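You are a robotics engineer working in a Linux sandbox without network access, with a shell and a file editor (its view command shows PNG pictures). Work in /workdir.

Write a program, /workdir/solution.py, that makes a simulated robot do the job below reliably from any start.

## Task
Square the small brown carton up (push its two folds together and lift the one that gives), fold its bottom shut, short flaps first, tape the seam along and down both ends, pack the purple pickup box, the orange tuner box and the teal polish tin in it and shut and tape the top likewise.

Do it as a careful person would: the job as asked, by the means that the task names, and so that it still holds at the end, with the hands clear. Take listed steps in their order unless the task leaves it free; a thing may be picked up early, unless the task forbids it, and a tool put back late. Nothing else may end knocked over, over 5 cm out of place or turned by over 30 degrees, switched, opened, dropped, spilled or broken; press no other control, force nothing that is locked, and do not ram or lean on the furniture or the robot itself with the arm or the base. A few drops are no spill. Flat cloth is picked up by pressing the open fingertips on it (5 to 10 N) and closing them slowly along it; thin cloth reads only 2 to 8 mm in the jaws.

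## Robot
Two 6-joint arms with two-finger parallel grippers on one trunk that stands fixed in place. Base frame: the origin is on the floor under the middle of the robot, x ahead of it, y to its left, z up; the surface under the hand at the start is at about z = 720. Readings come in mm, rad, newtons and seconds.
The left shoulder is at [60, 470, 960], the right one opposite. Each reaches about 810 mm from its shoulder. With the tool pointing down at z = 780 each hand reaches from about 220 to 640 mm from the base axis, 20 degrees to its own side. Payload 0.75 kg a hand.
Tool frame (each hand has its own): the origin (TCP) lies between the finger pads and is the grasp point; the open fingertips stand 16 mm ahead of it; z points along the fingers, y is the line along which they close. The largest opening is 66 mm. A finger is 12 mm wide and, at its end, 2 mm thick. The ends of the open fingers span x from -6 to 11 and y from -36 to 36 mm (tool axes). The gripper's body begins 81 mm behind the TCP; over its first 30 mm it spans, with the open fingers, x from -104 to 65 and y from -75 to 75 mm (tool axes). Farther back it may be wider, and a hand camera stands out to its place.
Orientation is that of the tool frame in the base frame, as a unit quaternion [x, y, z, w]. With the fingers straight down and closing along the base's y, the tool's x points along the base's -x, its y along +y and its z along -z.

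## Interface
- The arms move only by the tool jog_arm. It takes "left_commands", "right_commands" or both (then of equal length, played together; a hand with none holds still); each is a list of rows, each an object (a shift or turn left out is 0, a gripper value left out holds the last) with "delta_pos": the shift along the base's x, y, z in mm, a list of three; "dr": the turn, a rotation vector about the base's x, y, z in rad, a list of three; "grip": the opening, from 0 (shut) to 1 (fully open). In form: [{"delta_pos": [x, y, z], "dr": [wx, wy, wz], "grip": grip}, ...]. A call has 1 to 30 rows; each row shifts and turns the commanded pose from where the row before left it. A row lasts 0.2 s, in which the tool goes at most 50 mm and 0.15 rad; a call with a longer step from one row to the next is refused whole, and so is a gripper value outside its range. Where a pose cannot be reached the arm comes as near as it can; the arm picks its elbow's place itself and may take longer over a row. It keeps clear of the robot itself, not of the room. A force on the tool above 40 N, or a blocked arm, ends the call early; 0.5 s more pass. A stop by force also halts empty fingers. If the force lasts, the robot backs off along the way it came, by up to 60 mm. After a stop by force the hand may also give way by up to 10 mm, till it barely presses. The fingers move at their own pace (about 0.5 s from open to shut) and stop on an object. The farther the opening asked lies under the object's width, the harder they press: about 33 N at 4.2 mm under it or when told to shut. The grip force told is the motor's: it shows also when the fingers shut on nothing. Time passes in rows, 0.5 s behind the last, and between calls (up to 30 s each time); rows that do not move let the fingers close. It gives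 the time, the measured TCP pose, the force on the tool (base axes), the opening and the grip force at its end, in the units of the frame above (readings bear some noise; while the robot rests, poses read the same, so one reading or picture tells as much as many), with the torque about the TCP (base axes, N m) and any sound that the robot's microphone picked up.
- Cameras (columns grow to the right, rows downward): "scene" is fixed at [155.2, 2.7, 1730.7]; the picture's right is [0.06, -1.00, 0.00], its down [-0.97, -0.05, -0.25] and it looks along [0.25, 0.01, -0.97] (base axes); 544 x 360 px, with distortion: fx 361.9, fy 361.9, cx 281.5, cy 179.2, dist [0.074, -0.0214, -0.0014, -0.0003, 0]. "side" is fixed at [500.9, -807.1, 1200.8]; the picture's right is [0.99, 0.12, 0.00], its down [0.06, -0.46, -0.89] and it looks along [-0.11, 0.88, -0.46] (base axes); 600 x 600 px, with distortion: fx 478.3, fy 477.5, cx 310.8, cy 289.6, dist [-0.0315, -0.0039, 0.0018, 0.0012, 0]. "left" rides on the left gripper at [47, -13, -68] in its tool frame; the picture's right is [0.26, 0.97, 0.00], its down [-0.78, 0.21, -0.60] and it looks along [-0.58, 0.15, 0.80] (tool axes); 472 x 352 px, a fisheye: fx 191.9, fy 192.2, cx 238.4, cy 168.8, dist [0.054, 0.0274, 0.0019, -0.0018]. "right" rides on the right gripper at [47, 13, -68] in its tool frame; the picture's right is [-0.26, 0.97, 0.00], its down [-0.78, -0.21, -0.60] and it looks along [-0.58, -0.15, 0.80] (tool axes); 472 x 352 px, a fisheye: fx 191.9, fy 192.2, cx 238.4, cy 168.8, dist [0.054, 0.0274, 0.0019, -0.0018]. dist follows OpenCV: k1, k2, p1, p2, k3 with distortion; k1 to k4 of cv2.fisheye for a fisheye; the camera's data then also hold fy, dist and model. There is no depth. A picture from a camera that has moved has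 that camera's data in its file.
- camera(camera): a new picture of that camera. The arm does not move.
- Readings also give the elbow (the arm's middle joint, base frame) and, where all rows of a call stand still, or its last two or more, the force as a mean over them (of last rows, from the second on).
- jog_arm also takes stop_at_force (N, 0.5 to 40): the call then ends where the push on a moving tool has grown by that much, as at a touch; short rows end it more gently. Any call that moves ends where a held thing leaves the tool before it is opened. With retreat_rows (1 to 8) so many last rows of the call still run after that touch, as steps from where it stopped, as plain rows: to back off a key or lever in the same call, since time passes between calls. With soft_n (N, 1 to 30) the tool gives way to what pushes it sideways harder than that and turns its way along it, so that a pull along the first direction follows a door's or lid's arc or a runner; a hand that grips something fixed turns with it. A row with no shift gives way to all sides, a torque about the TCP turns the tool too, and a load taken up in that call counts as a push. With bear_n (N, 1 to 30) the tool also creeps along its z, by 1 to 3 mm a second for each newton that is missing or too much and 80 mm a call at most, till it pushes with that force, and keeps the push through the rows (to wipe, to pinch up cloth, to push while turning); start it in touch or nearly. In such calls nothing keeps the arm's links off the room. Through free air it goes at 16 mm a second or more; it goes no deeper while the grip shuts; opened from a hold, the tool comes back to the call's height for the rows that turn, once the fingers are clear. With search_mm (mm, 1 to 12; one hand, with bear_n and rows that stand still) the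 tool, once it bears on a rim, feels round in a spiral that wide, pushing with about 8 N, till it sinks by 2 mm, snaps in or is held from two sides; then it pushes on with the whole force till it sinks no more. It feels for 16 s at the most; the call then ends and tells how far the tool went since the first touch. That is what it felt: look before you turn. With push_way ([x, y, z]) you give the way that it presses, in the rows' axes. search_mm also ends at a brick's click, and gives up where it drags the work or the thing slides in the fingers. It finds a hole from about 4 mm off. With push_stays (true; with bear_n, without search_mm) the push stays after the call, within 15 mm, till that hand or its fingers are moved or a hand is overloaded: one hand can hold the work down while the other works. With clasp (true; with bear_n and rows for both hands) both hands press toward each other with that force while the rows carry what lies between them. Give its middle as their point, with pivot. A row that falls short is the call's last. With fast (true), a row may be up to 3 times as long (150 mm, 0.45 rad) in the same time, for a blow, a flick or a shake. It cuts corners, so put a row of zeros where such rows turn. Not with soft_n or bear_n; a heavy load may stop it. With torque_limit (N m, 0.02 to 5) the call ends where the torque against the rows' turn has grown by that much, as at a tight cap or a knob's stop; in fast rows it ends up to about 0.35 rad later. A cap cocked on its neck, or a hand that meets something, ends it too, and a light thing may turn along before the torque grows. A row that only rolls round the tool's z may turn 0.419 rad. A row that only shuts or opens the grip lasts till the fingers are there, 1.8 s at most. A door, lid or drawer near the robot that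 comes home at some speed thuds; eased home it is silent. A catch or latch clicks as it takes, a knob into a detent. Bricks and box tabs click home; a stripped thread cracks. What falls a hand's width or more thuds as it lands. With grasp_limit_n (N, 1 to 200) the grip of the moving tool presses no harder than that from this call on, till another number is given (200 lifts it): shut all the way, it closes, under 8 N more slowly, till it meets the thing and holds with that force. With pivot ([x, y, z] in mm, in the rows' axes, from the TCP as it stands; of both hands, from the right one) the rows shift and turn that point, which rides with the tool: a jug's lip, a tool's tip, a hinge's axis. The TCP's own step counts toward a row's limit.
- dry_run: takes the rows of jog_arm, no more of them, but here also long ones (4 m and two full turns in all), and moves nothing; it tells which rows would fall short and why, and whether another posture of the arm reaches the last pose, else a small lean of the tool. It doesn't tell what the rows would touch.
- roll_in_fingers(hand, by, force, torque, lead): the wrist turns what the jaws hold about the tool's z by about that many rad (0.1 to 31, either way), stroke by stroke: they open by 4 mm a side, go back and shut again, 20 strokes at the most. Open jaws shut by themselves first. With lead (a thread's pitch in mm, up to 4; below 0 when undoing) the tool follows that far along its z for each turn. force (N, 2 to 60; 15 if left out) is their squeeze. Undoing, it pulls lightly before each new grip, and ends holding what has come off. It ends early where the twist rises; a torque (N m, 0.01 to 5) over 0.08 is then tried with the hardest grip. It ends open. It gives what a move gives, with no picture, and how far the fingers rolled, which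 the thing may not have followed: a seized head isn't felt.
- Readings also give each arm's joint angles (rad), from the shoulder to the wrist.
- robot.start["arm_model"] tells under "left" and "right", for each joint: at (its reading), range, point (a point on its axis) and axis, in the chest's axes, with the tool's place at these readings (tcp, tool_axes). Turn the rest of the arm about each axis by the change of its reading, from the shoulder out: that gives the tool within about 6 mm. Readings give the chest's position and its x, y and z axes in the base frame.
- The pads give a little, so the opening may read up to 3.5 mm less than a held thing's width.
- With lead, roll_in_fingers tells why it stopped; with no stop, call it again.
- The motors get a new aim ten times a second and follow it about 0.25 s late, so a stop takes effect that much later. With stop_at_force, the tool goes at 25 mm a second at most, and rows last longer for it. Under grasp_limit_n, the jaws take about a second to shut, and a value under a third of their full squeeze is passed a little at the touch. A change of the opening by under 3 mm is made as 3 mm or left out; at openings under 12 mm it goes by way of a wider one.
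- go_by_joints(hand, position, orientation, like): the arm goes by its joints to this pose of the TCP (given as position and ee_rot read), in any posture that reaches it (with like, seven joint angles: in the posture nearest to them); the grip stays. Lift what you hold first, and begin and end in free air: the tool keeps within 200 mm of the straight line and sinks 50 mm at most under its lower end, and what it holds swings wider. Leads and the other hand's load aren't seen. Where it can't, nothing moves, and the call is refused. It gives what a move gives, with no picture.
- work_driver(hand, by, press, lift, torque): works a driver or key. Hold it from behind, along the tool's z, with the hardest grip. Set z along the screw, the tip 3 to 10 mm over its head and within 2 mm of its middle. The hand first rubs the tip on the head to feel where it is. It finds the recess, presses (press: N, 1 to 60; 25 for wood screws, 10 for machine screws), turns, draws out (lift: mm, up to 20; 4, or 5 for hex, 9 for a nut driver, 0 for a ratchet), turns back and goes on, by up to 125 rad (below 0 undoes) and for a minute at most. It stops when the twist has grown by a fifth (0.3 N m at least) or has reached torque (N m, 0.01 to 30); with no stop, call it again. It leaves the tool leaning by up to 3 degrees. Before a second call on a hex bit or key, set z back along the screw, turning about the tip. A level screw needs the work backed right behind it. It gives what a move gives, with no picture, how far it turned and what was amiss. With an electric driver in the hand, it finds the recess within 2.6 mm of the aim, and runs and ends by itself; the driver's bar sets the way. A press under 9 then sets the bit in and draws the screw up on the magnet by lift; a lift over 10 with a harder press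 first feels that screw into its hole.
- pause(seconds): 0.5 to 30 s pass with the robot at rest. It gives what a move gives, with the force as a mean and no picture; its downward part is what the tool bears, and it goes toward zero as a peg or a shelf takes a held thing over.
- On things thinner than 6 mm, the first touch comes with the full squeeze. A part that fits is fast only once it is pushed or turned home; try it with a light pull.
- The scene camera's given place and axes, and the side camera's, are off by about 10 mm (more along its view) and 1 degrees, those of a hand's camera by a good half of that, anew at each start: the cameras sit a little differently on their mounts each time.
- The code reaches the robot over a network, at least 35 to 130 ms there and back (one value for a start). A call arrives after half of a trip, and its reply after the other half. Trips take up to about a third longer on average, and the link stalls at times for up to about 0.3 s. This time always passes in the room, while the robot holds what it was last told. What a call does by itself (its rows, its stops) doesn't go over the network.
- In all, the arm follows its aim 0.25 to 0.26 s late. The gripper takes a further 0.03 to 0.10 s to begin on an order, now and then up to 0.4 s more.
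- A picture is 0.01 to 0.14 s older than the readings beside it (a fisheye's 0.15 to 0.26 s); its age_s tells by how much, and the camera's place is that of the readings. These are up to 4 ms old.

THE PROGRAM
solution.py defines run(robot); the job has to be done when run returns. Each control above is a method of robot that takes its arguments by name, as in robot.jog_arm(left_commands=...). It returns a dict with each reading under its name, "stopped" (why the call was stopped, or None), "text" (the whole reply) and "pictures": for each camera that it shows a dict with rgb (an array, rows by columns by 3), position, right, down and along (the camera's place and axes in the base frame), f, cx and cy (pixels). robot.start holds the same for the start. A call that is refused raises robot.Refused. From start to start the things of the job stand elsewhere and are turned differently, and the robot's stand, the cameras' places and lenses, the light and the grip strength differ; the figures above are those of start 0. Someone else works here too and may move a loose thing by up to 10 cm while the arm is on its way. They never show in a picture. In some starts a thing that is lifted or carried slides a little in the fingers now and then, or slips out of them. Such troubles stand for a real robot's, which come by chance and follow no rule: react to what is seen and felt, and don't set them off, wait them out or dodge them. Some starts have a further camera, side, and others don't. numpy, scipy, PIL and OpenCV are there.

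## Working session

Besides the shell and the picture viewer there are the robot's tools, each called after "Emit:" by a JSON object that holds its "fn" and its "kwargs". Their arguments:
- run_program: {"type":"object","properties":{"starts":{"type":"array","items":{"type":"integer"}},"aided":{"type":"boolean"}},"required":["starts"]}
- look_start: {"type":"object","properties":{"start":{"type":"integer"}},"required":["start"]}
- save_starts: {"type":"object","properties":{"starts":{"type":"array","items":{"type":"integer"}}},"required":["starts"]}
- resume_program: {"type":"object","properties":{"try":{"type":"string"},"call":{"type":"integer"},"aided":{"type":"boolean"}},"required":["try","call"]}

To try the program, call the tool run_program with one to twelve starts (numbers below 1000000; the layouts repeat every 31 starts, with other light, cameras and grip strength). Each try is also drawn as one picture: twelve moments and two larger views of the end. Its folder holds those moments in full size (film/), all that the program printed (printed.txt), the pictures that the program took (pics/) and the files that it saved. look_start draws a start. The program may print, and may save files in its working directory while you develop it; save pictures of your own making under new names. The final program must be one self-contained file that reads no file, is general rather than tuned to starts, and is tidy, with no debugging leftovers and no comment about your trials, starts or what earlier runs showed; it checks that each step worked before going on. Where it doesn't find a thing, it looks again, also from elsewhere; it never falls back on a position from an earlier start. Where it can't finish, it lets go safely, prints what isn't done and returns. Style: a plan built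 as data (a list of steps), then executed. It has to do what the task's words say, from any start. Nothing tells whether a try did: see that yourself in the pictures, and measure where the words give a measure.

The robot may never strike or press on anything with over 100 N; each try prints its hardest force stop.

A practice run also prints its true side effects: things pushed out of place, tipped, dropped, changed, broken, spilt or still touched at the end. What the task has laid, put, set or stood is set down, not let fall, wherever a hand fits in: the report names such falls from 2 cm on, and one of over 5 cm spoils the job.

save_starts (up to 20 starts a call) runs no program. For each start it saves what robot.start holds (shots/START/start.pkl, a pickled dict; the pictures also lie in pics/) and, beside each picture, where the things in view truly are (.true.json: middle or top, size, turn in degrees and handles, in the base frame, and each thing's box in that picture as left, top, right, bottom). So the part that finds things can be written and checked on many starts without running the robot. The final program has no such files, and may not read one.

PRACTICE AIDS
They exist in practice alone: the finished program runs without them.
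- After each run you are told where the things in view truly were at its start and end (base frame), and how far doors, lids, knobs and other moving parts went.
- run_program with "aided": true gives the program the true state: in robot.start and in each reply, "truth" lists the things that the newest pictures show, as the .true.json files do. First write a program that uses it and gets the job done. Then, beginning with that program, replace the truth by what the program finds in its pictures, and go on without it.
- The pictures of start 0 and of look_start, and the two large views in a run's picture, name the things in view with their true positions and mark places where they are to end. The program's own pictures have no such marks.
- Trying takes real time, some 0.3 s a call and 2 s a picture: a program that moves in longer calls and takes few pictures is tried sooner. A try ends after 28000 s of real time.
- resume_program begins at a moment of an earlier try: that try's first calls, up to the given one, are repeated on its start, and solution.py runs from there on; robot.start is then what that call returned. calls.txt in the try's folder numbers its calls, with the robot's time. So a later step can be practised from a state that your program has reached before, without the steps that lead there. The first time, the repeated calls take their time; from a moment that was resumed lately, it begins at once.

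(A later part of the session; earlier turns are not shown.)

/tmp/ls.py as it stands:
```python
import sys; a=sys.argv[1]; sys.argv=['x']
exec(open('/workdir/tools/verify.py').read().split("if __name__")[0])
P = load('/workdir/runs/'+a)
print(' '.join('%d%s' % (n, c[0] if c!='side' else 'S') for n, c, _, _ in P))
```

Emit:
{"fn": "run_program", "kwargs": {"starts": [3140,3134,3146,3147,3148,3149,3150,3151,3152,3171,3172,3173]}}

```text
start 3140: the program ran to its end; ended at 1740 s after 925 calls; force stops 0; side effects: none; picture: runs/117_start3140/film.png
truly, at the start (base frame, mm): small brown carton middle [366.0, -120.0, 722.0], turned -85.0 degrees; purple pickup box middle [492.0, 91.0, 749.0], turned -171.0 degrees; small brown carton inside top [321.0, -124.0, 793.0], turned -85.0 degrees; orange tuner box middle [482.0, 185.0, 751.0], turned -178.0 degrees; teal polish tin middle [473.0, 280.0, 754.0], turned -174.0 degrees; small brown carton left wall middle [363.0, -85.0, 728.0], turned to 2.0 degrees (shut 90.0, open 0.0); small brown carton left bottom flap middle [281.0, -92.0, 728.0], turned to 0.0 degrees (shut 90.0, open 0.0); small brown carton front bottom flap middle [280.0, -127.0, 722.0], turned to 0.0 degrees (shut 90.0, open 0.0); small brown carton back wall middle [377.0, -260.0, 731.0], turned to 178.0 degrees (shut 90.0, open 0.0); small brown carton back bottom flap middle [291.0, -267.0, 731.0], turned to 0.0 degrees (shut 90.0, open 0.0); small brown carton left top flap middle [445.0, -78.0, 728.0], turned to 0.0 degrees (shut 90.0, open 0.0); small brown carton front top flap middle [452.0, -113.0, 722.0], turned to 0.0 degrees (shut 90.0, open 0.0); small brown carton back top flap middle [463.0, -253.0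, 731.0], turned to 0.0 degrees (shut 90.0, open 0.0); order board middle [482.0, 185.0, 724.0], turned -174.0 degrees; carton leaflet middle [693.0, -260.0, 853.0], turned -103.0 degrees; red tape gun middle [359.0, -492.0, 749.0], turned -5.0 degrees
truly, at the end (base frame, mm): small brown carton middle [337.0, -195.0, 772.0], turned 131.0 degrees; red tape gun middle [368.0, -464.0, 749.0], turned 14.0 degrees
truly, parts that move: small brown carton left wall turns from 90 (shut) to 0 (open) degrees: 2 at the start, 2 to 135 on the way, 87.3 at the end; small brown carton left bottom flap turns from 90 (shut) to 0 (open) degrees: 0 at the start, -4.5 to 124.2 on the way, 89.7 at the end; small brown carton front bottom flap turns from 90 (shut) to 0 (open) degrees: 0 at the start, 0 to 90.4 on the way, 90 at the end; small brown carton back wall turns from 90 (shut) to 0 (open) degrees: 178 at the start, 45 to 178 on the way, 92.7 at the end; small brown carton back bottom flap turns from 90 (shut) to 0 (open) degrees: 0 at the start, -1.1 to 90.3 on the way, 90 at the end; small brown carton left top flap turns from 90 (shut) to 0 (open) degrees: 0 at the start, -0.3 to 117.8 on the way, 90 at the end; small brown carton front top flap turns from 90 (shut) to 0 (open) degrees: 0 at the start, -1.2 to 90.3 on the way, 90.3 at the end; small brown carton back top flap turns from 90 (shut) to 0 (open) degrees: 0 at the start, -3.7 to 90.4 on the way, 90.3 at the end
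The carton is packed, shut and taped.

start 3134: the program ran to its end; ended at 1715 s after 872 calls; force stops 0; side effects: none; picture: runs/117_start3134/film.png
truly, at the start (base frame, mm): small brown carton middle [373.0, -180.0, 722.0], turned -89.0 degrees; purple pickup box middle [289.0, 46.0, 749.0], turned 128.0 degrees; small brown carton inside top [328.0, -181.0, 793.0], turned -89.0 degrees; orange tuner box middle [367.0, 101.0, 751.0], turned 121.0 degrees; teal polish tin middle [444.0, 156.0, 754.0], turned 125.0 degrees; small brown carton back wall middle [376.0, -320.0, 731.0], turned to 178.0 degrees (shut 90.0, open 0.0); small brown carton back bottom flap middle [289.0, -322.0, 731.0], turned to 0.0 degrees (shut 90.0, open 0.0); small brown carton back top flap middle [462.0, -318.0, 731.0], turned to 0.0 degrees (shut 90.0, open 0.0); small brown carton front bottom flap middle [286.0, -182.0, 722.0], turned to 0.0 degrees (shut 90.0, open 0.0); small brown carton left wall middle [372.0, -145.0, 728.0], turned to 2.0 degrees (shut 90.0, open 0.0); small brown carton left bottom flap middle [289.0, -146.0, 728.0], turned to 0.0 degrees (shut 90.0, open 0.0); small brown carton front top flap middle [459.0, -178.0, 722.0], turned to 0.0 degrees (shut 90.0, open 0.0); small brown carton left top flap middle [454.0, -143.0, 728.0], turned to 0.0 degrees (shut 90.0, open 0.0); red tape gun middle [358.0, -559.0, 749.0], turned 21.0 degrees; order board middle [367.0, 101.0, 724.0], turned 125.0 degrees
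truly, at the end (base frame, mm): small brown carton middle [334.0, -194.0, 772.0], turned 127.0 degrees; red tape gun middle [368.0, -551.0, 749.0], turned 23.0 degrees
truly, parts that move: small brown carton back wall turns from 90 (shut) to 0 (open) degrees: 178 at the start, 45 to 178 on the way, 92.3 at the end; small brown carton back bottom flap turns from 90 (shut) to 0 (open) degrees: 0 at the start, -0.2 to 90.3 on the way, 90 at the end; small brown carton back top flap turns from 90 (shut) to 0 (open) degrees: 0 at the start, -2.5 to 90.3 on the way, 90.3 at the end; small brown carton front bottom flap turns from 90 (shut) to 0 (open) degrees: 0 at the start, 0 to 90.4 on the way, 90 at the end; small brown carton left wall turns from 90 (shut) to 0 (open) degrees: 2 at the start, 2 to 135 on the way, 87.7 at the end; small brown carton left bottom flap turns from 90 (shut) to 0 (open) degrees: 0 at the start, -4.3 to 124.3 on the way, 89.7 at the end; small brown carton front top flap turns from 90 (shut) to 0 (open) degrees: 0 at the start, -1.7 to 90.3 on the way, 90.2 at the end; small brown carton left top flap turns from 90 (shut) to 0 (open) degrees: 0 at the start, -0.2 to 117.9 on the way, 90 at the end
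The carton is packed, shut and taped.

start 3146: the program ran to its end; ended at 1742 s after 887 calls; force stops 0; side effects: none; picture: runs/117_start3146/film.png
truly, at the start (base frame, mm): small brown carton middle [313.0, -117.0, 722.0], turned -87.0 degrees; purple pickup box middle [484.0, 107.0, 749.0], turned -167.0 degrees; small brown carton inside top [268.0, -119.0, 793.0], turned -87.0 degrees; orange tuner box middle [468.0, 201.0, 751.0], turned -174.0 degrees; teal polish tin middle [452.0, 295.0, 754.0], turned -170.0 degrees; small brown carton back top flap middle [407.0, -251.0, 731.0], turned to 0.0 degrees (shut 90.0, open 0.0); small brown carton back wall middle [321.0, -256.0, 731.0], turned to 178.0 degrees (shut 90.0, open 0.0); small brown carton front top flap middle [399.0, -112.0, 722.0], turned to 0.0 degrees (shut 90.0, open 0.0); small brown carton right wall middle [323.0, -292.0, 724.0], turned to 2.0 degrees (shut 90.0, open 0.0); small brown carton left top flap middle [393.0, -77.0, 728.0], turned to 0.0 degrees (shut 90.0, open 0.0); small brown carton left wall middle [310.0, -82.0, 728.0], turned to 2.0 degrees (shut 90.0, open 0.0); small brown carton back bottom flap middle [235.0, -261.0, 731.0], turned to 0.0 degrees (shut 90.0, open 0.0); order board middle [468.0, 201.0, 724.0], turned -170.0 degrees; small brown carton right bottom flap middle [241.0, -296.0, 724.0], turned to -0.0 degrees (shut 90.0, open 0.0); red tape gun middle [388.0, -484.0, 749.0], turned 22.0 degrees; small brown carton front bottom flap middle [226.0, -122.0, 722.0], turned to 0.0 degrees (shut 90.0, open 0.0)
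truly, at the end (base frame, mm): small brown carton middle [337.0, -191.0, 772.0], turned 129.0 degrees; small brown carton inside top [393.0, -146.0, 728.0], turned 129.0 degrees; red tape gun middle [402.0, -475.0, 749.0], turned 26.0 degrees
truly, parts that move: small brown carton back top flap turns from 90 (shut) to 0 (open) degrees: 0 at the start, -1.3 to 90.4 on the way, 90.3 at the end; small brown carton back wall turns from 90 (shut) to 0 (open) degrees: 178 at the start, 45 to 178 on the way, 92.8 at the end; small brown carton front top flap turns from 90 (shut) to 0 (open) degrees: 0 at the start, -1.5 to 90.3 on the way, 90.2 at the end; small brown carton right wall turns from 90 (shut) to 0 (open) degrees: 2 at the start, 2 to 135 on the way, 87.2 at the end; small brown carton left top flap turns from 90 (shut) to 0 (open) degrees: 0 at the start, -0.3 to 123.8 on the way, 90 at the end; small brown carton left wall turns from 90 (shut) to 0 (open) degrees: 2 at the start, 2 to 135 on the way, 87.2 at the end; small brown carton back bottom flap turns from 90 (shut) to 0 (open) degrees: 0 at the start, -0.9 to 90.3 on the way, 90 at the end; small brown carton right bottom flap turns from 90 (shut) to 0 (open) degrees: -0 at the start, -5.1 to 121.4 on the way, 89.7 at the end
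The carton is packed, shut and taped.

start 3147: the program ran to its end; ended at 1890 s after 1026 calls; force stops 0; side effects: none; picture: runs/117_start3147/film.png
truly, at the start (base frame, mm): purple pickup box middle [445.0, 209.0, 749.0], turned 95.0 degrees; small brown carton inside top [417.0, -9.0, 793.0], turned -107.0 degrees; orange tuner box middle [540.0, 212.0, 751.0], turned 88.0 degrees; teal polish tin middle [635.0, 216.0, 754.0], turned 92.0 degrees; small brown carton back bottom flap middle [336.0, -130.0, 731.0], turned to 0.0 degrees (shut 90.0, open 0.0); small brown carton right bottom flap middle [330.0, -165.0, 724.0], turned to -0.0 degrees (shut 90.0, open 0.0); small brown carton front bottom flap middle [377.0, 3.0, 722.0], turned to 0.0 degrees (shut 90.0, open 0.0); small brown carton left bottom flap middle [391.0, 36.0, 728.0], turned to 0.0 degrees (shut 90.0, open 0.0); small brown carton back wall middle [419.0, -156.0, 731.0], turned to 178.0 degrees (shut 90.0, open 0.0); small brown carton right wall middle [408.0, -189.0, 724.0], turned to 2.0 degrees (shut 90.0, open 0.0); small brown carton left wall middle [470.0, 12.0, 728.0], turned to 2.0 degrees (shut 90.0, open 0.0); small brown carton back top flap middle [501.0, -181.0, 731.0], turned to 0.0 degrees (shut 90.0, open 0.0); small brown carton right top flap middle [487.0, -213.0, 724.0], turned to -0.0 degrees (shut 90.0, open 0.0); small brown carton front top flap middle [542.0, -47.0, 722.0], turned to 0.0 degrees (shut 90.0, open 0.0); small brown carton left top flap middle [549.0, -13.0, 728.0], turned to 0.0 degrees (shut 90.0, open 0.0); red tape gun middle [394.0, -403.0, 749.0], turned 11.0 degrees
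truly, at the end (base frame, mm): small brown carton middle [337.0, -196.0, 772.0], turned 129.0 degrees; red tape gun middle [392.0, -382.0, 749.0], turned 30.0 degrees
truly, parts that move: small brown carton back bottom flap turns from 90 (shut) to 0 (open) degrees: 0 at the start, 0 to 90.3 on the way, 90 at the end; small brown carton right bottom flap turns from 90 (shut) to 0 (open) degrees: -0 at the start, -4.9 to 115.6 on the way, 89.7 at the end; small brown carton front bottom flap turns from 90 (shut) to 0 (open) degrees: 0 at the start, 0 to 90.4 on the way, 90 at the end; small brown carton left bottom flap turns from 90 (shut) to 0 (open) degrees: 0 at the start, -4.7 to 124.2 on the way, 89.7 at the end; small brown carton back wall turns from 90 (shut) to 0 (open) degrees: 178 at the start, 45 to 178 on the way, 92.7 at the end; small brown carton right wall turns from 90 (shut) to 0 (open) degrees: 2 at the start, 2 to 135 on the way, 87.3 at the end; small brown carton left wall turns from 90 (shut) to 0 (open) degrees: 2 at the start, 2 to 135 on the way, 87.3 at the end; small brown carton back top flap turns from 90 (shut) to 0 (open) degrees: 0 at the start, -0.8 to 90.4 on the way, 90.3 at the end
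tape the top: the roller is not where it should be on the carton
The carton is packed, shut and taped.

start 3148: the program ran to its end; ended at 1856 s after 985 calls; force stops 0; side effects: none; picture: runs/117_start3148/film.png
truly, at the start (base frame, mm): purple pickup box middle [298.0, 126.0, 749.0], turned 118.0 degrees; small brown carton inside top [432.0, -177.0, 793.0], turned 129.0 degrees; orange tuner box middle [385.0, 166.0, 751.0], turned 111.0 degrees; teal polish tin middle [471.0, 205.0, 754.0], turned 115.0 degrees; small brown carton right bottom flap middle [350.0, -17.0, 724.0], turned to -0.0 degrees (shut 90.0, open 0.0); order board middle [385.0, 166.0, 724.0], turned 115.0 degrees; small brown carton back bottom flap middle [375.0, -42.0, 731.0], turned to 0.0 degrees (shut 90.0, open 0.0); small brown carton left top flap middle [356.0, -284.0, 728.0], turned to 0.0 degrees (shut 90.0, open 0.0); small brown carton left wall middle [419.0, -232.0, 728.0], turned to 2.0 degrees (shut 90.0, open 0.0); small brown carton right wall middle [286.0, -69.0, 724.0], turned to 2.0 degrees (shut 90.0, open 0.0); small brown carton front top flap middle [330.0, -260.0, 722.0], turned to 0.0 degrees (shut 90.0, open 0.0); small brown carton back wall middle [308.0, -97.0, 731.0], turned to 178.0 degrees (shut 90.0, open 0.0); small brown carton back top flap middle [242.0, -152.0, 731.0], turned to 0.0 degrees (shut 90.0, open 0.0); small brown carton left bottom flap middle [483.0, -180.0, 728.0], turned to 0.0 degrees (shut 90.0, open 0.0); small brown carton front bottom flap middle [464.0, -150.0, 722.0], turned to 0.0 degrees (shut 90.0, open 0.0); small brown carton right top flap middle [222.0, -122.0, 724.0], turned to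 -0.0 degrees (shut 90.0, open 0.0)
truly, at the end (base frame, mm): small brown carton middle [324.0, -192.0, 772.0], turned 128.0 degrees; red tape gun middle [385.0, -535.0, 749.0], turned 21.0 degrees
truly, parts that move: small brown carton right bottom flap turns from 90 (shut) to 0 (open) degrees: -0 at the start, -5 to 122.6 on the way, 89.7 at the end; small brown carton back bottom flap turns from 90 (shut) to 0 (open) degrees: 0 at the start, -1.1 to 90.3 on the way, 90 at the end; small brown carton left top flap turns from 90 (shut) to 0 (open) degrees: 0 at the start, -0.1 to 118 on the way, 90 at the end; small brown carton left wall turns from 90 (shut) to 0 (open) degrees: 2 at the start, 2 to 135 on the way, 87.2 at the end; small brown carton right wall turns from 90 (shut) to 0 (open) degrees: 2 at the start, 2 to 135 on the way, 87.2 at the end; small brown carton front top flap turns from 90 (shut) to 0 (open) degrees: 0 at the start, -1.1 to 90.3 on the way, 90.2 at the end; small brown carton back wall turns from 90 (shut) to 0 (open) degrees: 178 at the start, 45 to 178 on the way, 92.8 at the end; small brown carton back top flap turns from 90 (shut) to 0 (open) degrees: 0 at the start, -2 to 90.3 on the way, 90.3 at the end
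pack the orange box: stopped in row 5 (right hand): the held thing left the tool; the commanded pose is now the measured one
The carton is packed, shut and taped.

start 3149: the program ran to its end; ended at 1703 s after 900 calls; force stops 0; side effects: none; picture: runs/117_start3149/film.png
truly, at the start (base frame, mm): small brown carton middle [448.0, -109.0, 722.0], turned -104.0 degrees; purple pickup box middle [551.0, 174.0, 749.0], turned -96.0 degrees; small brown carton inside top [405.0, -98.0, 793.0], turned -104.0 degrees; orange tuner box middle [457.0, 189.0, 751.0], turned -103.0 degrees; teal polish tin middle [363.0, 205.0, 754.0], turned -99.0 degrees; small brown carton back bottom flap middle [330.0, -223.0, 731.0], turned to 0.0 degrees (shut 90.0, open 0.0); small brown carton back wall middle [413.0, -245.0, 731.0], turned to 178.0 degrees (shut 90.0, open 0.0); order board middle [457.0, 189.0, 724.0], turned -99.0 degrees; small brown carton front bottom flap middle [364.0, -88.0, 722.0], turned to 0.0 degrees (shut 90.0, open 0.0); small brown carton left bottom flap middle [377.0, -55.0, 728.0], turned to 0.0 degrees (shut 90.0, open 0.0); small brown carton left wall middle [457.0, -75.0, 728.0], turned to 2.0 degrees (shut 90.0, open 0.0); small brown carton back top flap middle [497.0, -266.0, 731.0], turned to 0.0 degrees (shut 90.0, open 0.0); small brown carton front top flap middle [532.0, -130.0, 722.0], turned to 0.0 degrees (shut 90.0, open 0.0); small brown carton left top flap middle [536.0, -95.0, 728.0], turned to 0.0 degrees (shut 90.0, open 0.0); red tape gun middle [447.0, -504.0, 749.0], turned -7.0 degrees; carton leaflet middle [791.0, -125.0, 853.0], turned -91.0 degrees
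truly, at the end (base frame, mm): small brown carton middle [336.0, -193.0, 772.0], turned 128.0 degrees; red tape gun middle [444.0, -483.0, 749.0], turned 11.0 degrees
truly, parts that move: small brown carton back bottom flap turns from 90 (shut) to 0 (open) degrees: 0 at the start, -1.3 to 90.3 on the way, 90 at the end; small brown carton back wall turns from 90 (shut) to 0 (open) degrees: 178 at the start, 45 to 178 on the way, 92.7 at the end; small brown carton front bottom flap turns from 90 (shut) to 0 (open) degrees: 0 at the start, -0.1 to 90.4 on the way, 90 at the end; small brown carton left bottom flap turns from 90 (shut) to 0 (open) degrees: 0 at the start, -4.7 to 124.3 on the way, 89.7 at the end; small brown carton left wall turns from 90 (shut) to 0 (open) degrees: 2 at the start, 2 to 135 on the way, 87.3 at the end; small brown carton back top flap turns from 90 (shut) to 0 (open) degrees: 0 at the start, -1.7 to 90.3 on the way, 90.3 at the end; small brown carton front top flap turns from 90 (shut) to 0 (open) degrees: 0 at the start, -2.6 to 90.3 on the way, 90.2 at the end; small brown carton left top flap turns from 90 (shut) to 0 (open) degrees: 0 at the start, -0.9 to 118.3 on the way, 90 at the end
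pack the purple box: stopped in row 6 (right hand): the held thing left the tool; the commanded pose is now the measured one
The carton is packed, shut and taped.

start 3150: the program ran to its end; ended at 869 s after 472 calls; force stops 0; side effects: none; picture: runs/117_start3150/film.png
truly, at the start (base frame, mm): small brown carton middle [410.0, -25.0, 722.0], turned -90.0 degrees; purple pickup box middle [392.0, 341.0, 749.0], turned 32.0 degrees; small brown carton inside top [365.0, -25.0, 793.0], turned -90.0 degrees; orange tuner box middle [437.0, 258.0, 751.0], turned 25.0 degrees; teal polish tin middle [483.0, 174.0, 754.0], turned 29.0 degrees; small brown carton left bottom flap middle [328.0, 10.0, 728.0], turned to 0.0 degrees (shut 90.0, open 0.0); small brown carton front bottom flap middle [324.0, -25.0, 722.0], turned to 0.0 degrees (shut 90.0, open 0.0); small brown carton back bottom flap middle [324.0, -165.0, 731.0], turned to 0.0 degrees (shut 90.0, open 0.0); small brown carton left wall middle [410.0, 10.0, 728.0], turned to 2.0 degrees (shut 90.0, open 0.0); order board middle [437.0, 258.0, 724.0], turned 29.0 degrees; small brown carton right bottom flap middle [328.0, -200.0, 724.0], turned to -0.0 degrees (shut 90.0, open 0.0); small brown carton back wall middle [410.0, -165.0, 731.0], turned to 178.0 degrees (shut 90.0, open 0.0); small brown carton right wall middle [410.0, -200.0, 724.0], turned to 2.0 degrees (shut 90.0, open 0.0); small brown carton left top flap middle [492.0, 10.0, 728.0], turned to 0.0 degrees (shut 90.0, open 0.0); small brown carton front top flap middle [496.0, -25.0, 722.0], turned to 0.0 degrees (shut 90.0, open 0.0); small brown carton back top flap middle [496.0, -165.0, 731.0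], turned to 0.0 degrees (shut 90.0, open 0.0)
truly, at the end (base frame, mm): small brown carton middle [432.0, -89.0, 841.0], turned 133.0 degrees; purple pickup box middle [392.0, 341.0, 749.0], turned 32.0 degrees; small brown carton inside top [380.0, -138.0, 886.0], turned 133.0 degrees; orange tuner box middle [437.0, 258.0, 751.0], turned 25.0 degrees; teal polish tin middle [483.0, 174.0, 754.0], turned 29.0 degrees; small brown carton back bottom flap middle [344.0, -163.0, 914.0], turned to 53.0 degrees (shut 90.0, open 0.0); small brown carton left bottom flap middle [427.0, -187.0, 889.0], turned to 88.6 degrees (shut 90.0, open 0.0); small brown carton back wall middle [323.0, -182.0, 841.0], turned to 92.6 degrees (shut 90.0, open 0.0); small brown carton left wall middle [450.0, -214.0, 841.0], turned to 87.4 degrees (shut 90.0, open 0.0)
truly, parts that move: small brown carton left bottom flap turns from 90 (shut) to 0 (open) degrees: 0 at the start, -3.7 to 124.4 on the way, 88.6 at the end; small brown carton front bottom flap turns from 90 (shut) to 0 (open) degrees: 0 at the start, 0 to 90.3 on the way, 53 at the end; small brown carton back bottom flap turns from 90 (shut) to 0 (open) degrees: 0 at the start, -1.4 to 90.3 on the way, 53 at the end; small brown carton left wall turns from 90 (shut) to 0 (open) degrees: 2 at the start, 2 to 135 on the way, 87.4 at the end; small brown carton right bottom flap turns from 90 (shut) to 0 (open) degrees: -0 at the start, -5.3 to 122.3 on the way, 88.6 at the end; small brown carton back wall turns from 90 (shut) to 0 (open) degrees: 178 at the start, 45 to 178 on the way, 92.6 at the end; small brown carton right wall turns from 90 (shut) to 0 (open) degrees: 2 at the start, 2 to 135 on the way, 87.4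 at the end; small brown carton left top flap turns from 90 (shut) to 0 (open) degrees: 0 at the start, -0.5 to 0 on the way, -0.5 at the end
tape the bottom: stopped in row 5 (right hand): the held thing left the tool; the commanded pose is now the measured one
tape the bottom: the right hand has no room for its next move
tape the bottom: the right hand has no room for its next move
tape the bottom: the right hand has no room for its next move
tape the bottom: the right hand has no room for its next move
tape the bottom: the right hand has no room for its next move
tape the bottom: the right hand has no room for its next move
Not done: tape the bottom; leave the gun where it was; turn the carton over; pack the purple box; pack the orange box; pack the tin; fold the short top flaps; fold the long top flaps; tape the top; leave the gun where it was

start 3151: the program ran to its end; ended at 1707 s after 928 calls; force stops 0; side effects: none; picture: runs/117_start3151/film.png
truly, at the start (base frame, mm): small brown carton middle [410.0, -100.0, 722.0], turned -107.0 degrees; purple pickup box middle [380.0, 343.0, 749.0], turned 55.0 degrees; small brown carton inside top [368.0, -87.0, 793.0], turned -107.0 degrees; orange tuner box middle [455.0, 284.0, 751.0], turned 48.0 degrees; teal polish tin middle [529.0, 225.0, 754.0], turned 52.0 degrees; small brown carton left bottom flap middle [342.0, -42.0, 728.0], turned to 0.0 degrees (shut 90.0, open 0.0); small brown carton front bottom flap middle [328.0, -74.0, 722.0], turned to 0.0 degrees (shut 90.0, open 0.0); small brown carton left wall middle [421.0, -66.0, 728.0], turned to 2.0 degrees (shut 90.0, open 0.0); small brown carton back bottom flap middle [286.0, -208.0, 731.0], turned to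 0.0 degrees (shut 90.0, open 0.0); small brown carton left top flap middle [499.0, -91.0, 728.0], turned to 0.0 degrees (shut 90.0, open 0.0); small brown carton back wall middle [369.0, -234.0, 731.0], turned to 178.0 degrees (shut 90.0, open 0.0); small brown carton front top flap middle [493.0, -126.0, 722.0], turned to 0.0 degrees (shut 90.0, open 0.0); order board middle [455.0, 284.0, 724.0], turned 52.0 degrees; small brown carton right bottom flap middle [280.0, -242.0, 724.0], turned to -0.0 degrees (shut 90.0, open 0.0); small brown carton right wall middle [358.0, -267.0, 724.0], turned to 2.0 degrees (shut 90.0, open 0.0); small brown carton back top flap middle [451.0, -259.0, 731.0], turned to 0.0 degrees (shut 90.0, open 0.0)
truly, at the end (base frame, mm): small brown carton middle [331.0, -193.0, 772.0], turned 129.0 degrees; small brown carton inside top [387.0, -148.0, 728.0], turned 129.0 degrees; red tape gun middle [463.0, -473.0, 749.0], turned -26.0 degrees
truly, parts that move: small brown carton left bottom flap turns from 90 (shut) to 0 (open) degrees: 0 at the start, -3.7 to 124.5 on the way, 89.7 at the end; small brown carton front bottom flap turns from 90 (shut) to 0 (open) degrees: 0 at the start, 0 to 90.3 on the way, 90 at the end; small brown carton left wall turns from 90 (shut) to 0 (open) degrees: 2 at the start, 2 to 135 on the way, 87.2 at the end; small brown carton back bottom flap turns from 90 (shut) to 0 (open) degrees: 0 at the start, 0 to 90.3 on the way, 90 at the end; small brown carton left top flap turns from 90 (shut) to 0 (open) degrees: 0 at the start, -0.1 to 118.1 on the way, 90 at the end; small brown carton back wall turns from 90 (shut) to 0 (open) degrees: 178 at the start, 45 to 178 on the way, 92.8 at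 the end; small brown carton front top flap turns from 90 (shut) to 0 (open) degrees: 0 at the start, -0.7 to 90.3 on the way, 90.3 at the end; small brown carton right bottom flap turns from 90 (shut) to 0 (open) degrees: -0 at the start, -4.9 to 121.6 on the way, 89.7 at the end
tape the bottom: stopped in row 7 (right hand): the held thing left the tool; the commanded pose is now the measured one
The carton is packed, shut and taped.

start 3152: the program ran to its end; ended at 1873 s after 997 calls; force stops 0; side effects: none; picture: runs/117_start3152/film.png
truly, at the start (base frame, mm): purple pickup box middle [401.0, 253.0, 749.0], turned 5.0 degrees; small brown carton inside top [440.0, -164.0, 793.0], turned -87.0 degrees; orange tuner box middle [404.0, 158.0, 751.0], turned -2.0 degrees; teal polish tin middle [406.0, 63.0, 754.0], turned 2.0 degrees; order board middle [404.0, 158.0, 724.0], turned 2.0 degrees; small brown carton front bottom flap middle [398.0, -166.0, 722.0], turned to 0.0 degrees (shut 90.0, open 0.0); small brown carton left bottom flap middle [400.0, -131.0, 728.0], turned to 0.0 degrees (shut 90.0, open 0.0); small brown carton back bottom flap middle [405.0, -306.0, 731.0], turned to 0.0 degrees (shut 90.0, open 0.0); small brown carton right bottom flap middle [411.0, -341.0, 724.0], turned to -0.0 degrees (shut 90.0, open 0.0); small brown carton left wall middle [482.0, -126.0, 728.0], turned to 2.0 degrees (shut 90.0, open 0.0); small brown carton back wall middle [491.0, -301.0, 731.0], turned to 178.0 degrees (shut 90.0, open 0.0); small brown carton right wall middle [493.0, -337.0, 724.0], turned to 2.0 degrees (shut 90.0, open 0.0); small brown carton left top flap middle [565.0, -122.0, 728.0], turned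 to 0.0 degrees (shut 90.0, open 0.0); small brown carton front top flap middle [570.0, -157.0, 722.0], turned to 0.0 degrees (shut 90.0, open 0.0); small brown carton back top flap middle [578.0, -297.0, 731.0], turned to 0.0 degrees (shut 90.0, open 0.0)
truly, at the end (base frame, mm): small brown carton middle [334.0, -194.0, 772.0], turned 128.0 degrees; red tape gun middle [503.0, -526.0, 749.0], turned -36.0 degrees
truly, parts that move: small brown carton front bottom flap turns from 90 (shut) to 0 (open) degrees: 0 at the start, 0 to 90.3 on the way, 90 at the end; small brown carton left bottom flap turns from 90 (shut) to 0 (open) degrees: 0 at the start, -3.6 to 124.6 on the way, 89.7 at the end; small brown carton back bottom flap turns from 90 (shut) to 0 (open) degrees: 0 at the start, -1.4 to 90.3 on the way, 90 at the end; small brown carton right bottom flap turns from 90 (shut) to 0 (open) degrees: -0 at the start, -5 to 121.7 on the way, 89.7 at the end; small brown carton left wall turns from 90 (shut) to 0 (open) degrees: 2 at the start, 2 to 135 on the way, 89.1 at the end; small brown carton back wall turns from 90 (shut) to 0 (open) degrees: 178 at the start, 45 to 178 on the way, 90.9 at the end; small brown carton right wall turns from 90 (shut) to 0 (open) degrees: 2 at the start, 2 to 135 on the way, 89.1 at the end; small brown carton left top flap turns from 90 (shut) to 0 (open) degrees: 0 at the start, -0.2 to 118 on the way, 90 at the end
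pack the purple box: stopped in row 3 (left hand): the held thing left the tool; the commanded pose is now the measured one
pack the orange box: the orange box has moved
The carton is packed, shut and taped.

start 3171: the program ran to its end; ended at 1663 s after 901 calls; force stops 0; side effects: none; picture: runs/117_start3171/film.png
truly, at the start (base frame, mm): small brown carton middle [366.0, -120.0, 722.0], turned -85.0 degrees; purple pickup box middle [492.0, 91.0, 749.0], turned -171.0 degrees; small brown carton inside top [321.0, -124.0, 793.0], turned -85.0 degrees; orange tuner box middle [482.0, 185.0, 751.0], turned -178.0 degrees; teal polish tin middle [473.0, 280.0, 754.0], turned -174.0 degrees; small brown carton back wall middle [377.0, -260.0, 731.0], turned to 178.0 degrees (shut 90.0, open 0.0); small brown carton back top flap middle [463.0, -253.0, 731.0], turned to 0.0 degrees (shut 90.0, open 0.0); small brown carton back bottom flap middle [291.0, -267.0, 731.0], turned to 0.0 degrees (shut 90.0, open 0.0); small brown carton left wall middle [363.0, -85.0, 728.0], turned to 2.0 degrees (shut 90.0, open 0.0); small brown carton right wall middle [380.0, -295.0, 724.0], turned to 2.0 degrees (shut 90.0, open 0.0); small brown carton front top flap middle [452.0, -113.0, 722.0], turned to 0.0 degrees (shut 90.0, open 0.0); small brown carton front bottom flap middle [280.0, -127.0, 722.0], turned to 0.0 degrees (shut 90.0, open 0.0); small brown carton left top flap middle [445.0, -78.0, 728.0], turned to 0.0 degrees (shut 90.0, open 0.0); small brown carton left bottom flap middle [281.0, -92.0, 728.0], turned to 0.0 degrees (shut 90.0, open 0.0); small brown carton right top flap middle [462.0, -288.0, 724.0], turned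 to -0.0 degrees (shut 90.0, open 0.0); small brown carton right bottom flap middle [298.0, -301.0, 724.0], turned to -0.0 degrees (shut 90.0, open 0.0)
truly, at the end (base frame, mm): small brown carton middle [334.0, -194.0, 772.0], turned 130.0 degrees; red tape gun middle [366.0, -465.0, 749.0], turned 13.0 degrees
truly, parts that move: small brown carton back wall turns from 90 (shut) to 0 (open) degrees: 178 at the start, 45 to 178 on the way, 92.8 at the end; small brown carton back top flap turns from 90 (shut) to 0 (open) degrees: 0 at the start, -3.7 to 90.4 on the way, 90.3 at the end; small brown carton back bottom flap turns from 90 (shut) to 0 (open) degrees: 0 at the start, -0.6 to 90.3 on the way, 90 at the end; small brown carton left wall turns from 90 (shut) to 0 (open) degrees: 2 at the start, 2 to 135 on the way, 87.2 at the end; small brown carton right wall turns from 90 (shut) to 0 (open) degrees: 2 at the start, 2 to 135 on the way, 87.2 at the end; small brown carton front top flap turns from 90 (shut) to 0 (open) degrees: 0 at the start, -0.6 to 90.3 on the way, 89.8 at the end; small brown carton front bottom flap turns from 90 (shut) to 0 (open) degrees: 0 at the start, 0 to 90.4 on the way, 90 at the end; small brown carton left top flap turns from 90 (shut) to 0 (open) degrees: 0 at the start, -0.5 to 117.7 on the way, 90 at the end
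The carton is packed, shut and taped.

start 3172: the program ran to its end; ended at 1965 s after 1049 calls; force stops 0; side effects: none; picture: runs/117_start3172/film.png
truly, at the start (base frame, mm): purple pickup box middle [549.0, 118.0, 749.0], turned -113.0 degrees; small brown carton inside top [356.0, -102.0, 793.0], turned -119.0 degrees; orange tuner box middle [464.0, 160.0, 751.0], turned -120.0 degrees; teal polish tin middle [379.0, 202.0, 754.0], turned -116.0 degrees; small brown carton front bottom flap middle [320.0, -82.0, 722.0], turned to 0.0 degrees (shut 90.0, open 0.0); small brown carton left bottom flap middle [340.0, -53.0, 728.0], turned to 0.0 degrees (shut 90.0, open 0.0); small brown carton back bottom flap middle [252.0, -204.0, 731.0], turned to 0.0 degrees (shut 90.0, open 0.0); small brown carton left wall middle [412.0, -93.0, 728.0], turned to 2.0 degrees (shut 90.0, open 0.0); small brown carton back wall middle [328.0, -246.0, 731.0], turned to 178.0 degrees (shut 90.0, open 0.0); small brown carton right bottom flap middle [238.0, -237.0, 724.0], turned to -0.0 degrees (shut 90.0, open 0.0); small brown carton right wall middle [310.0, -277.0, 724.0], turned to 2.0 degrees (shut 90.0, open 0.0); small brown carton left top flap middle [484.0, -133.0, 728.0], turned to 0.0 degrees (shut 90.0, open 0.0); small brown carton front top flap middle [471.0, -166.0, 722.0], turned to 0.0 degrees (shut 90.0, open 0.0); small brown carton back top flap middle [403.0, -288.0, 731.0], turned to 0.0 degrees (shut 90.0, open 0.0); small brown carton right top flap middle [383.0, -317.0, 724.0], turned to -0.0 degrees (shut 90.0, open 0.0); order board middle [464.0, 160.0, 724.0], turned -116.0 degrees
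truly, at the end (base frame, mm): small brown carton middle [342.0, -198.0, 772.0], turned 129.0 degrees; red tape gun middle [442.0, -456.0, 749.0], turned -25.0 degrees
truly, parts that move: small brown carton front bottom flap turns from 90 (shut) to 0 (open) degrees: 0 at the start, 0 to 90.4 on the way, 90 at the end; small brown carton left bottom flap turns from 90 (shut) to 0 (open) degrees: 0 at the start, -3.4 to 124.5 on the way, 89.7 at the end; small brown carton back bottom flap turns from 90 (shut) to 0 (open) degrees: 0 at the start, 0 to 90.3 on the way, 90 at the end; small brown carton left wall turns from 90 (shut) to 0 (open) degrees: 2 at the start, 2 to 135 on the way, 87.3 at the end; small brown carton back wall turns from 90 (shut) to 0 (open) degrees: 178 at the start, 45 to 178 on the way, 92.7 at the end; small brown carton right bottom flap turns from 90 (shut) to 0 (open) degrees: -0 at the start, -4.9 to 122.2 on the way, 89.7 at the end; small brown carton right wall turns from 90 (shut) to 0 (open) degrees: 2 at the start, 2 to 135 on the way, 87.3 at the end; small brown carton left top flap turns from 90 (shut) to 0 (open) degrees: 0 at the start, 0 to 118.2 on the way, 90 at the end
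tape the bottom: stopped in row 9 (right hand): the held thing left the tool; the commanded pose is now the measured one
tape the bottom: stopped in row 18 (right hand): the held thing left the tool; the commanded pose is now the measured one
The carton is packed, shut and taped.

start 3173: the program ran to its end; ended at 1743 s after 915 calls; force stops 0; side effects: none; picture: runs/117_start3173/film.png
truly, at the start (base frame, mm): small brown carton middle [376.0, -41.0, 722.0], turned -98.0 degrees; purple pickup box middle [335.0, 240.0, 749.0], turned 86.0 degrees; small brown carton inside top [332.0, -35.0, 793.0], turned -98.0 degrees; orange tuner box middle [429.0, 228.0, 751.0], turned 79.0 degrees; teal polish tin middle [524.0, 216.0, 754.0], turned 83.0 degrees; order board middle [429.0, 228.0, 724.0], turned 83.0 degrees; small brown carton back wall middle [357.0, -180.0, 731.0], turned to 178.0 degrees (shut 90.0, open 0.0); small brown carton back bottom flap middle [272.0, -168.0, 731.0], turned to 0.0 degrees (shut 90.0, open 0.0); small brown carton front bottom flap middle [290.0, -30.0, 722.0], turned to 0.0 degrees (shut 90.0, open 0.0); small brown carton right wall middle [352.0, -215.0, 724.0], turned to 2.0 degrees (shut 90.0, open 0.0); small brown carton left wall middle [381.0, -6.0, 728.0], turned to 2.0 degrees (shut 90.0, open 0.0); small brown carton right bottom flap middle [271.0, -204.0, 724.0], turned to -0.0 degrees (shut 90.0, open 0.0); small brown carton left bottom flap middle [299.0, 5.0, 728.0], turned to 0.0 degrees (shut 90.0, open 0.0); small brown carton back top flap middle [443.0, -191.0, 731.0], turned to 0.0 degrees (shut 90.0, open 0.0); small brown carton front top flap middle [461.0, -53.0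, 722.0], turned to 0.0 degrees (shut 90.0, open 0.0); small brown carton right top flap middle [434.0, -226.0, 724.0], turned to -0.0 degrees (shut 90.0, open 0.0)
truly, at the end (base frame, mm): small brown carton middle [333.0, -194.0, 772.0], turned 128.0 degrees; red tape gun middle [394.0, -446.0, 749.0], turned 22.0 degrees
truly, parts that move: small brown carton back wall turns from 90 (shut) to 0 (open) degrees: 178 at the start, 45 to 178 on the way, 92.8 at the end; small brown carton back bottom flap turns from 90 (shut) to 0 (open) degrees: 0 at the start, -1 to 90.3 on the way, 90 at the end; small brown carton front bottom flap turns from 90 (shut) to 0 (open) degrees: 0 at the start, 0 to 90.4 on the way, 90 at the end; small brown carton right wall turns from 90 (shut) to 0 (open) degrees: 2 at the start, 2 to 135 on the way, 87.2 at the end; small brown carton left wall turns from 90 (shut) to 0 (open) degrees: 2 at the start, 2 to 135 on the way, 87.2 at the end; small brown carton right bottom flap turns from 90 (shut) to 0 (open) degrees: -0 at the start, -5 to 121.6 on the way, 89.7 at the end; small brown carton left bottom flap turns from 90 (shut) to 0 (open) degrees: 0 at the start, -4.7 to 124.6 on the way, 89.7 at the end; small brown carton back top flap turns from 90 (shut) to 0 (open) degrees: 0 at the start, -1.1 to 90.4 on the way, 90.3 at the end
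The carton is packed, shut and taped.
```

```bash
cd /workdir; md5sum solution.py sol_117.py; python3 tools/verify.py 117_start; cp view/m.png view/v117.png; cat src/k_fallen.py; python3 /tmp/ls.py 117_start3150 | cut -c500-
```

```text
89caf3cef462ad7678f90f62083519da  solution.py
89caf3cef462ad7678f90f62083519da  sol_117.py
/workdir/runs/117_start3150 IndexError('list index out of range')


# ---------------------------------------------------------------------------------------------------------------------
# Recovering the gun after it has slipped out of the hand
# ---------------------------------------------------------------------------------------------------------------------
GUN_LOOKOUTS = [(480, 650, 1060, 0, 20, 0), (480, 400, 1060, 0, 20, 0), (280, 400, 1060, 0, 8, 0)]
FREE_SPOT, BUTT, HANGING = vec(445, -490, 0), vec(-112, -18, 0), 264

# Stages of laying the hanging gun down: its lean, how far its end has trailed, the height to spare and the hand's tilt.
LAYING = [(0, 0, 32, 25), (25, 12, 14, 25), (45, 15, 19, 20), (65, 15, 27, 10), (90, 15, 35, 0)]


def find_fallen_gun(job):
    hand = job.right
    job.park()
    views = job.views(hand, fixed=['scene'])
    for row in GUN_LOOKOUTS:
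        job.go(hand, posture(hand, row))
        views += job.views(hand, fixed=())
    gun = spot_fallen([job.masked(view, 'gun') for view in views], vec(540, -500, 0), 380)
    if not gun:
        raise Trouble('the gun is not to be seen')
    job.things['gun'] = gun
    rf(job, 'found')
    return gun


def easiest(job, paths, favour=0.02):
    """Bring the right hand to the start of the easiest of the paths, favouring the first ones. Gives the rest of it."""
    costs = [job.effort({job.right: path}, 'gun') + lack(600 - max(map(job.right.span, path)), 60) + k * favour
             for k, path in enumerate(paths)]
    path = paths[int(np.argmin(costs))]
    log('  easiest', round(min(costs), 2), path[1].p.round(), path[1].R[:, 2].round(2), max(map(job.right.span, path)))
    job.reach(job.right, path, 'gun')
    return path[1:]


def reaching_out(hand, point, yaws):
    """Poses at the point, turned to any of the yaws, with the fingers pointing more or less away from the shoulder."""
    across = np.cross(point - hand.shoulder, Z)
    return [Pose(point, turn(across, tilt) @ aim(yaw, 0)) for tilt in (0, 12, 24, 36) for yaw in yaws]


def topple(job, gun):
    """Tip the gun off its edge with a rising push: onto its side plate, unless that leads well away from the free spot."""
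    hand, way = job.right, gun.axes[:, 2] * np.sign(gun.axes[:, 2] @ (FREE_SPOT - gun.middle) - 80)
    poses = reaching_out(hand, at_height(gun.point(*Gun.ROLL), TABLE + 106), gun.yaw + np.arange(0, 360, 90))
    beside, *push = easiest(job, [[replace(pose + (way * ahead + Z * up), gap=0) for ahead, up in (
        (-55, 60), (-55, -30), (45, 25), (45, 60))] for pose in poses])
    job.settle({hand: beside}, speed=70)
    job.move({hand: push}, speed=50)


def haul(job, gun):
    """Slide the gun to the free spot by its handle or roller; rather by the nearer, as the other may lie on something."""
    hand, way = job.right, at_height(FREE_SPOT - gun.middle, 0)
    ends = sorted([(gun.point(-80, -18, 0), 0), (gun.point(137, -46, 0), -30)], key=lambda end: end[0][0])
    poses = [pose for point, askew in ends for pose in reaching_out(
        hand, at_height(point, TABLE + 31), azimuth(gun.axes @ heading(askew)) + vec(0, 180))]
    grip, end = easiest(job, [[replace(pose.back(90), gap=JAWS), pose, pose + way] for pose in poses], 0.05)
    job.settle({hand: grip}, speed=60)
    job.grasp(hand, 'gun', 10, 55)
    rf(job, 'hauling')
    job.move({hand: end}, speed=70)
    rf(job, 'hauled')
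    job.let_go(hand, JAWS)
    job.things['gun'] = gun.placed(FREE_SPOT, gun.yaw)
    job.move({hand: end.back(90)}, speed=90)


def lay_over(job, gun):
    """Lift the gun by the butt till it hangs, turn it, and lay it toward the robot with its roller's end trailing."""
    def path(roll):
        grip = Pose(at_height(gun.point(*BUTT), TABLE + (27 if upset else 35)), aim(yaw, 0, roll))
        up, last = grip.p + gun.axes[:, 0] * 110 + Z * (HANGING + 15), yaw + np.clip(wrap(-yaw), -162, 162)
        turning = [Pose(up, aim(angle, 0, roll)) for angle in np.linspace(yaw, last, 5)]
        laying = [Pose(FREE_SPOT + heading(last) * (125 - HANGING * sind(lean) - trail)
                       + Z * (TABLE + HANGING * cosd(lean) + high), aim(last, tilt, roll))
                  for lean, trail, high, tilt in LAYING]
        return [replace(grip + Z * 90, gap=JAWS), grip, *turning, *laying]

    hand, upset = job.right, gun.axes[2, 2] < 0
    yaw = gun.yaw + 180 * upset
    grip, *way = easiest(job, [path(0), path(180)])
    job.settle({hand: grip}, speed=60)
    job.grasp(hand, 'gun', 14, 30, 15)
    rf(job, 'butt')
    job.move({hand: way[:-4]}, speed=70, spin=30)
    rf(job, 'hanging')
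    job.move({hand: way[-4:]}, speed=60)
    rf(job, 'laid')
    job.let_go(hand, JAWS)
    job.things['gun'] = job.gun_home.placed(FREE_SPOT - 40 * X, 0)
    job.shift({hand: Z * 90}, speed=90)


def recover_gun(job):
    """Bring the gun back to lying flat within easy reach, with its handle toward the robot."""
    for _ in range(7):
        gun = find_fallen_gun(job)
        ready = gun.axes[2, 2] > 0.5 and abs(gun.yaw) < 25
        if abs(gun.axes[2, 2]) < 0.5:
            topple(job, gun)
        elif norm((gun.middle - FREE_SPOT)[:2]) > (90 if ready else 45):
            haul(job, gun)
        elif not ready:
            lay_over(job, gun)
        else:
            find_gun(job)
            return
    raise Trouble('the gun does not come to lie as it should')
89r 392r 395r 398r 406s 407r 410r 413r 416r 420s 421S 423s 424r 427r 430r 433r 437s 438S 440s 441r 444r 447r 450r 454s 455S 457s 458r 461r 464r 467r 472s 473S 475s 476r 479r 482r 485r 489s 490S 492s 493r 496r 499r 502r
```

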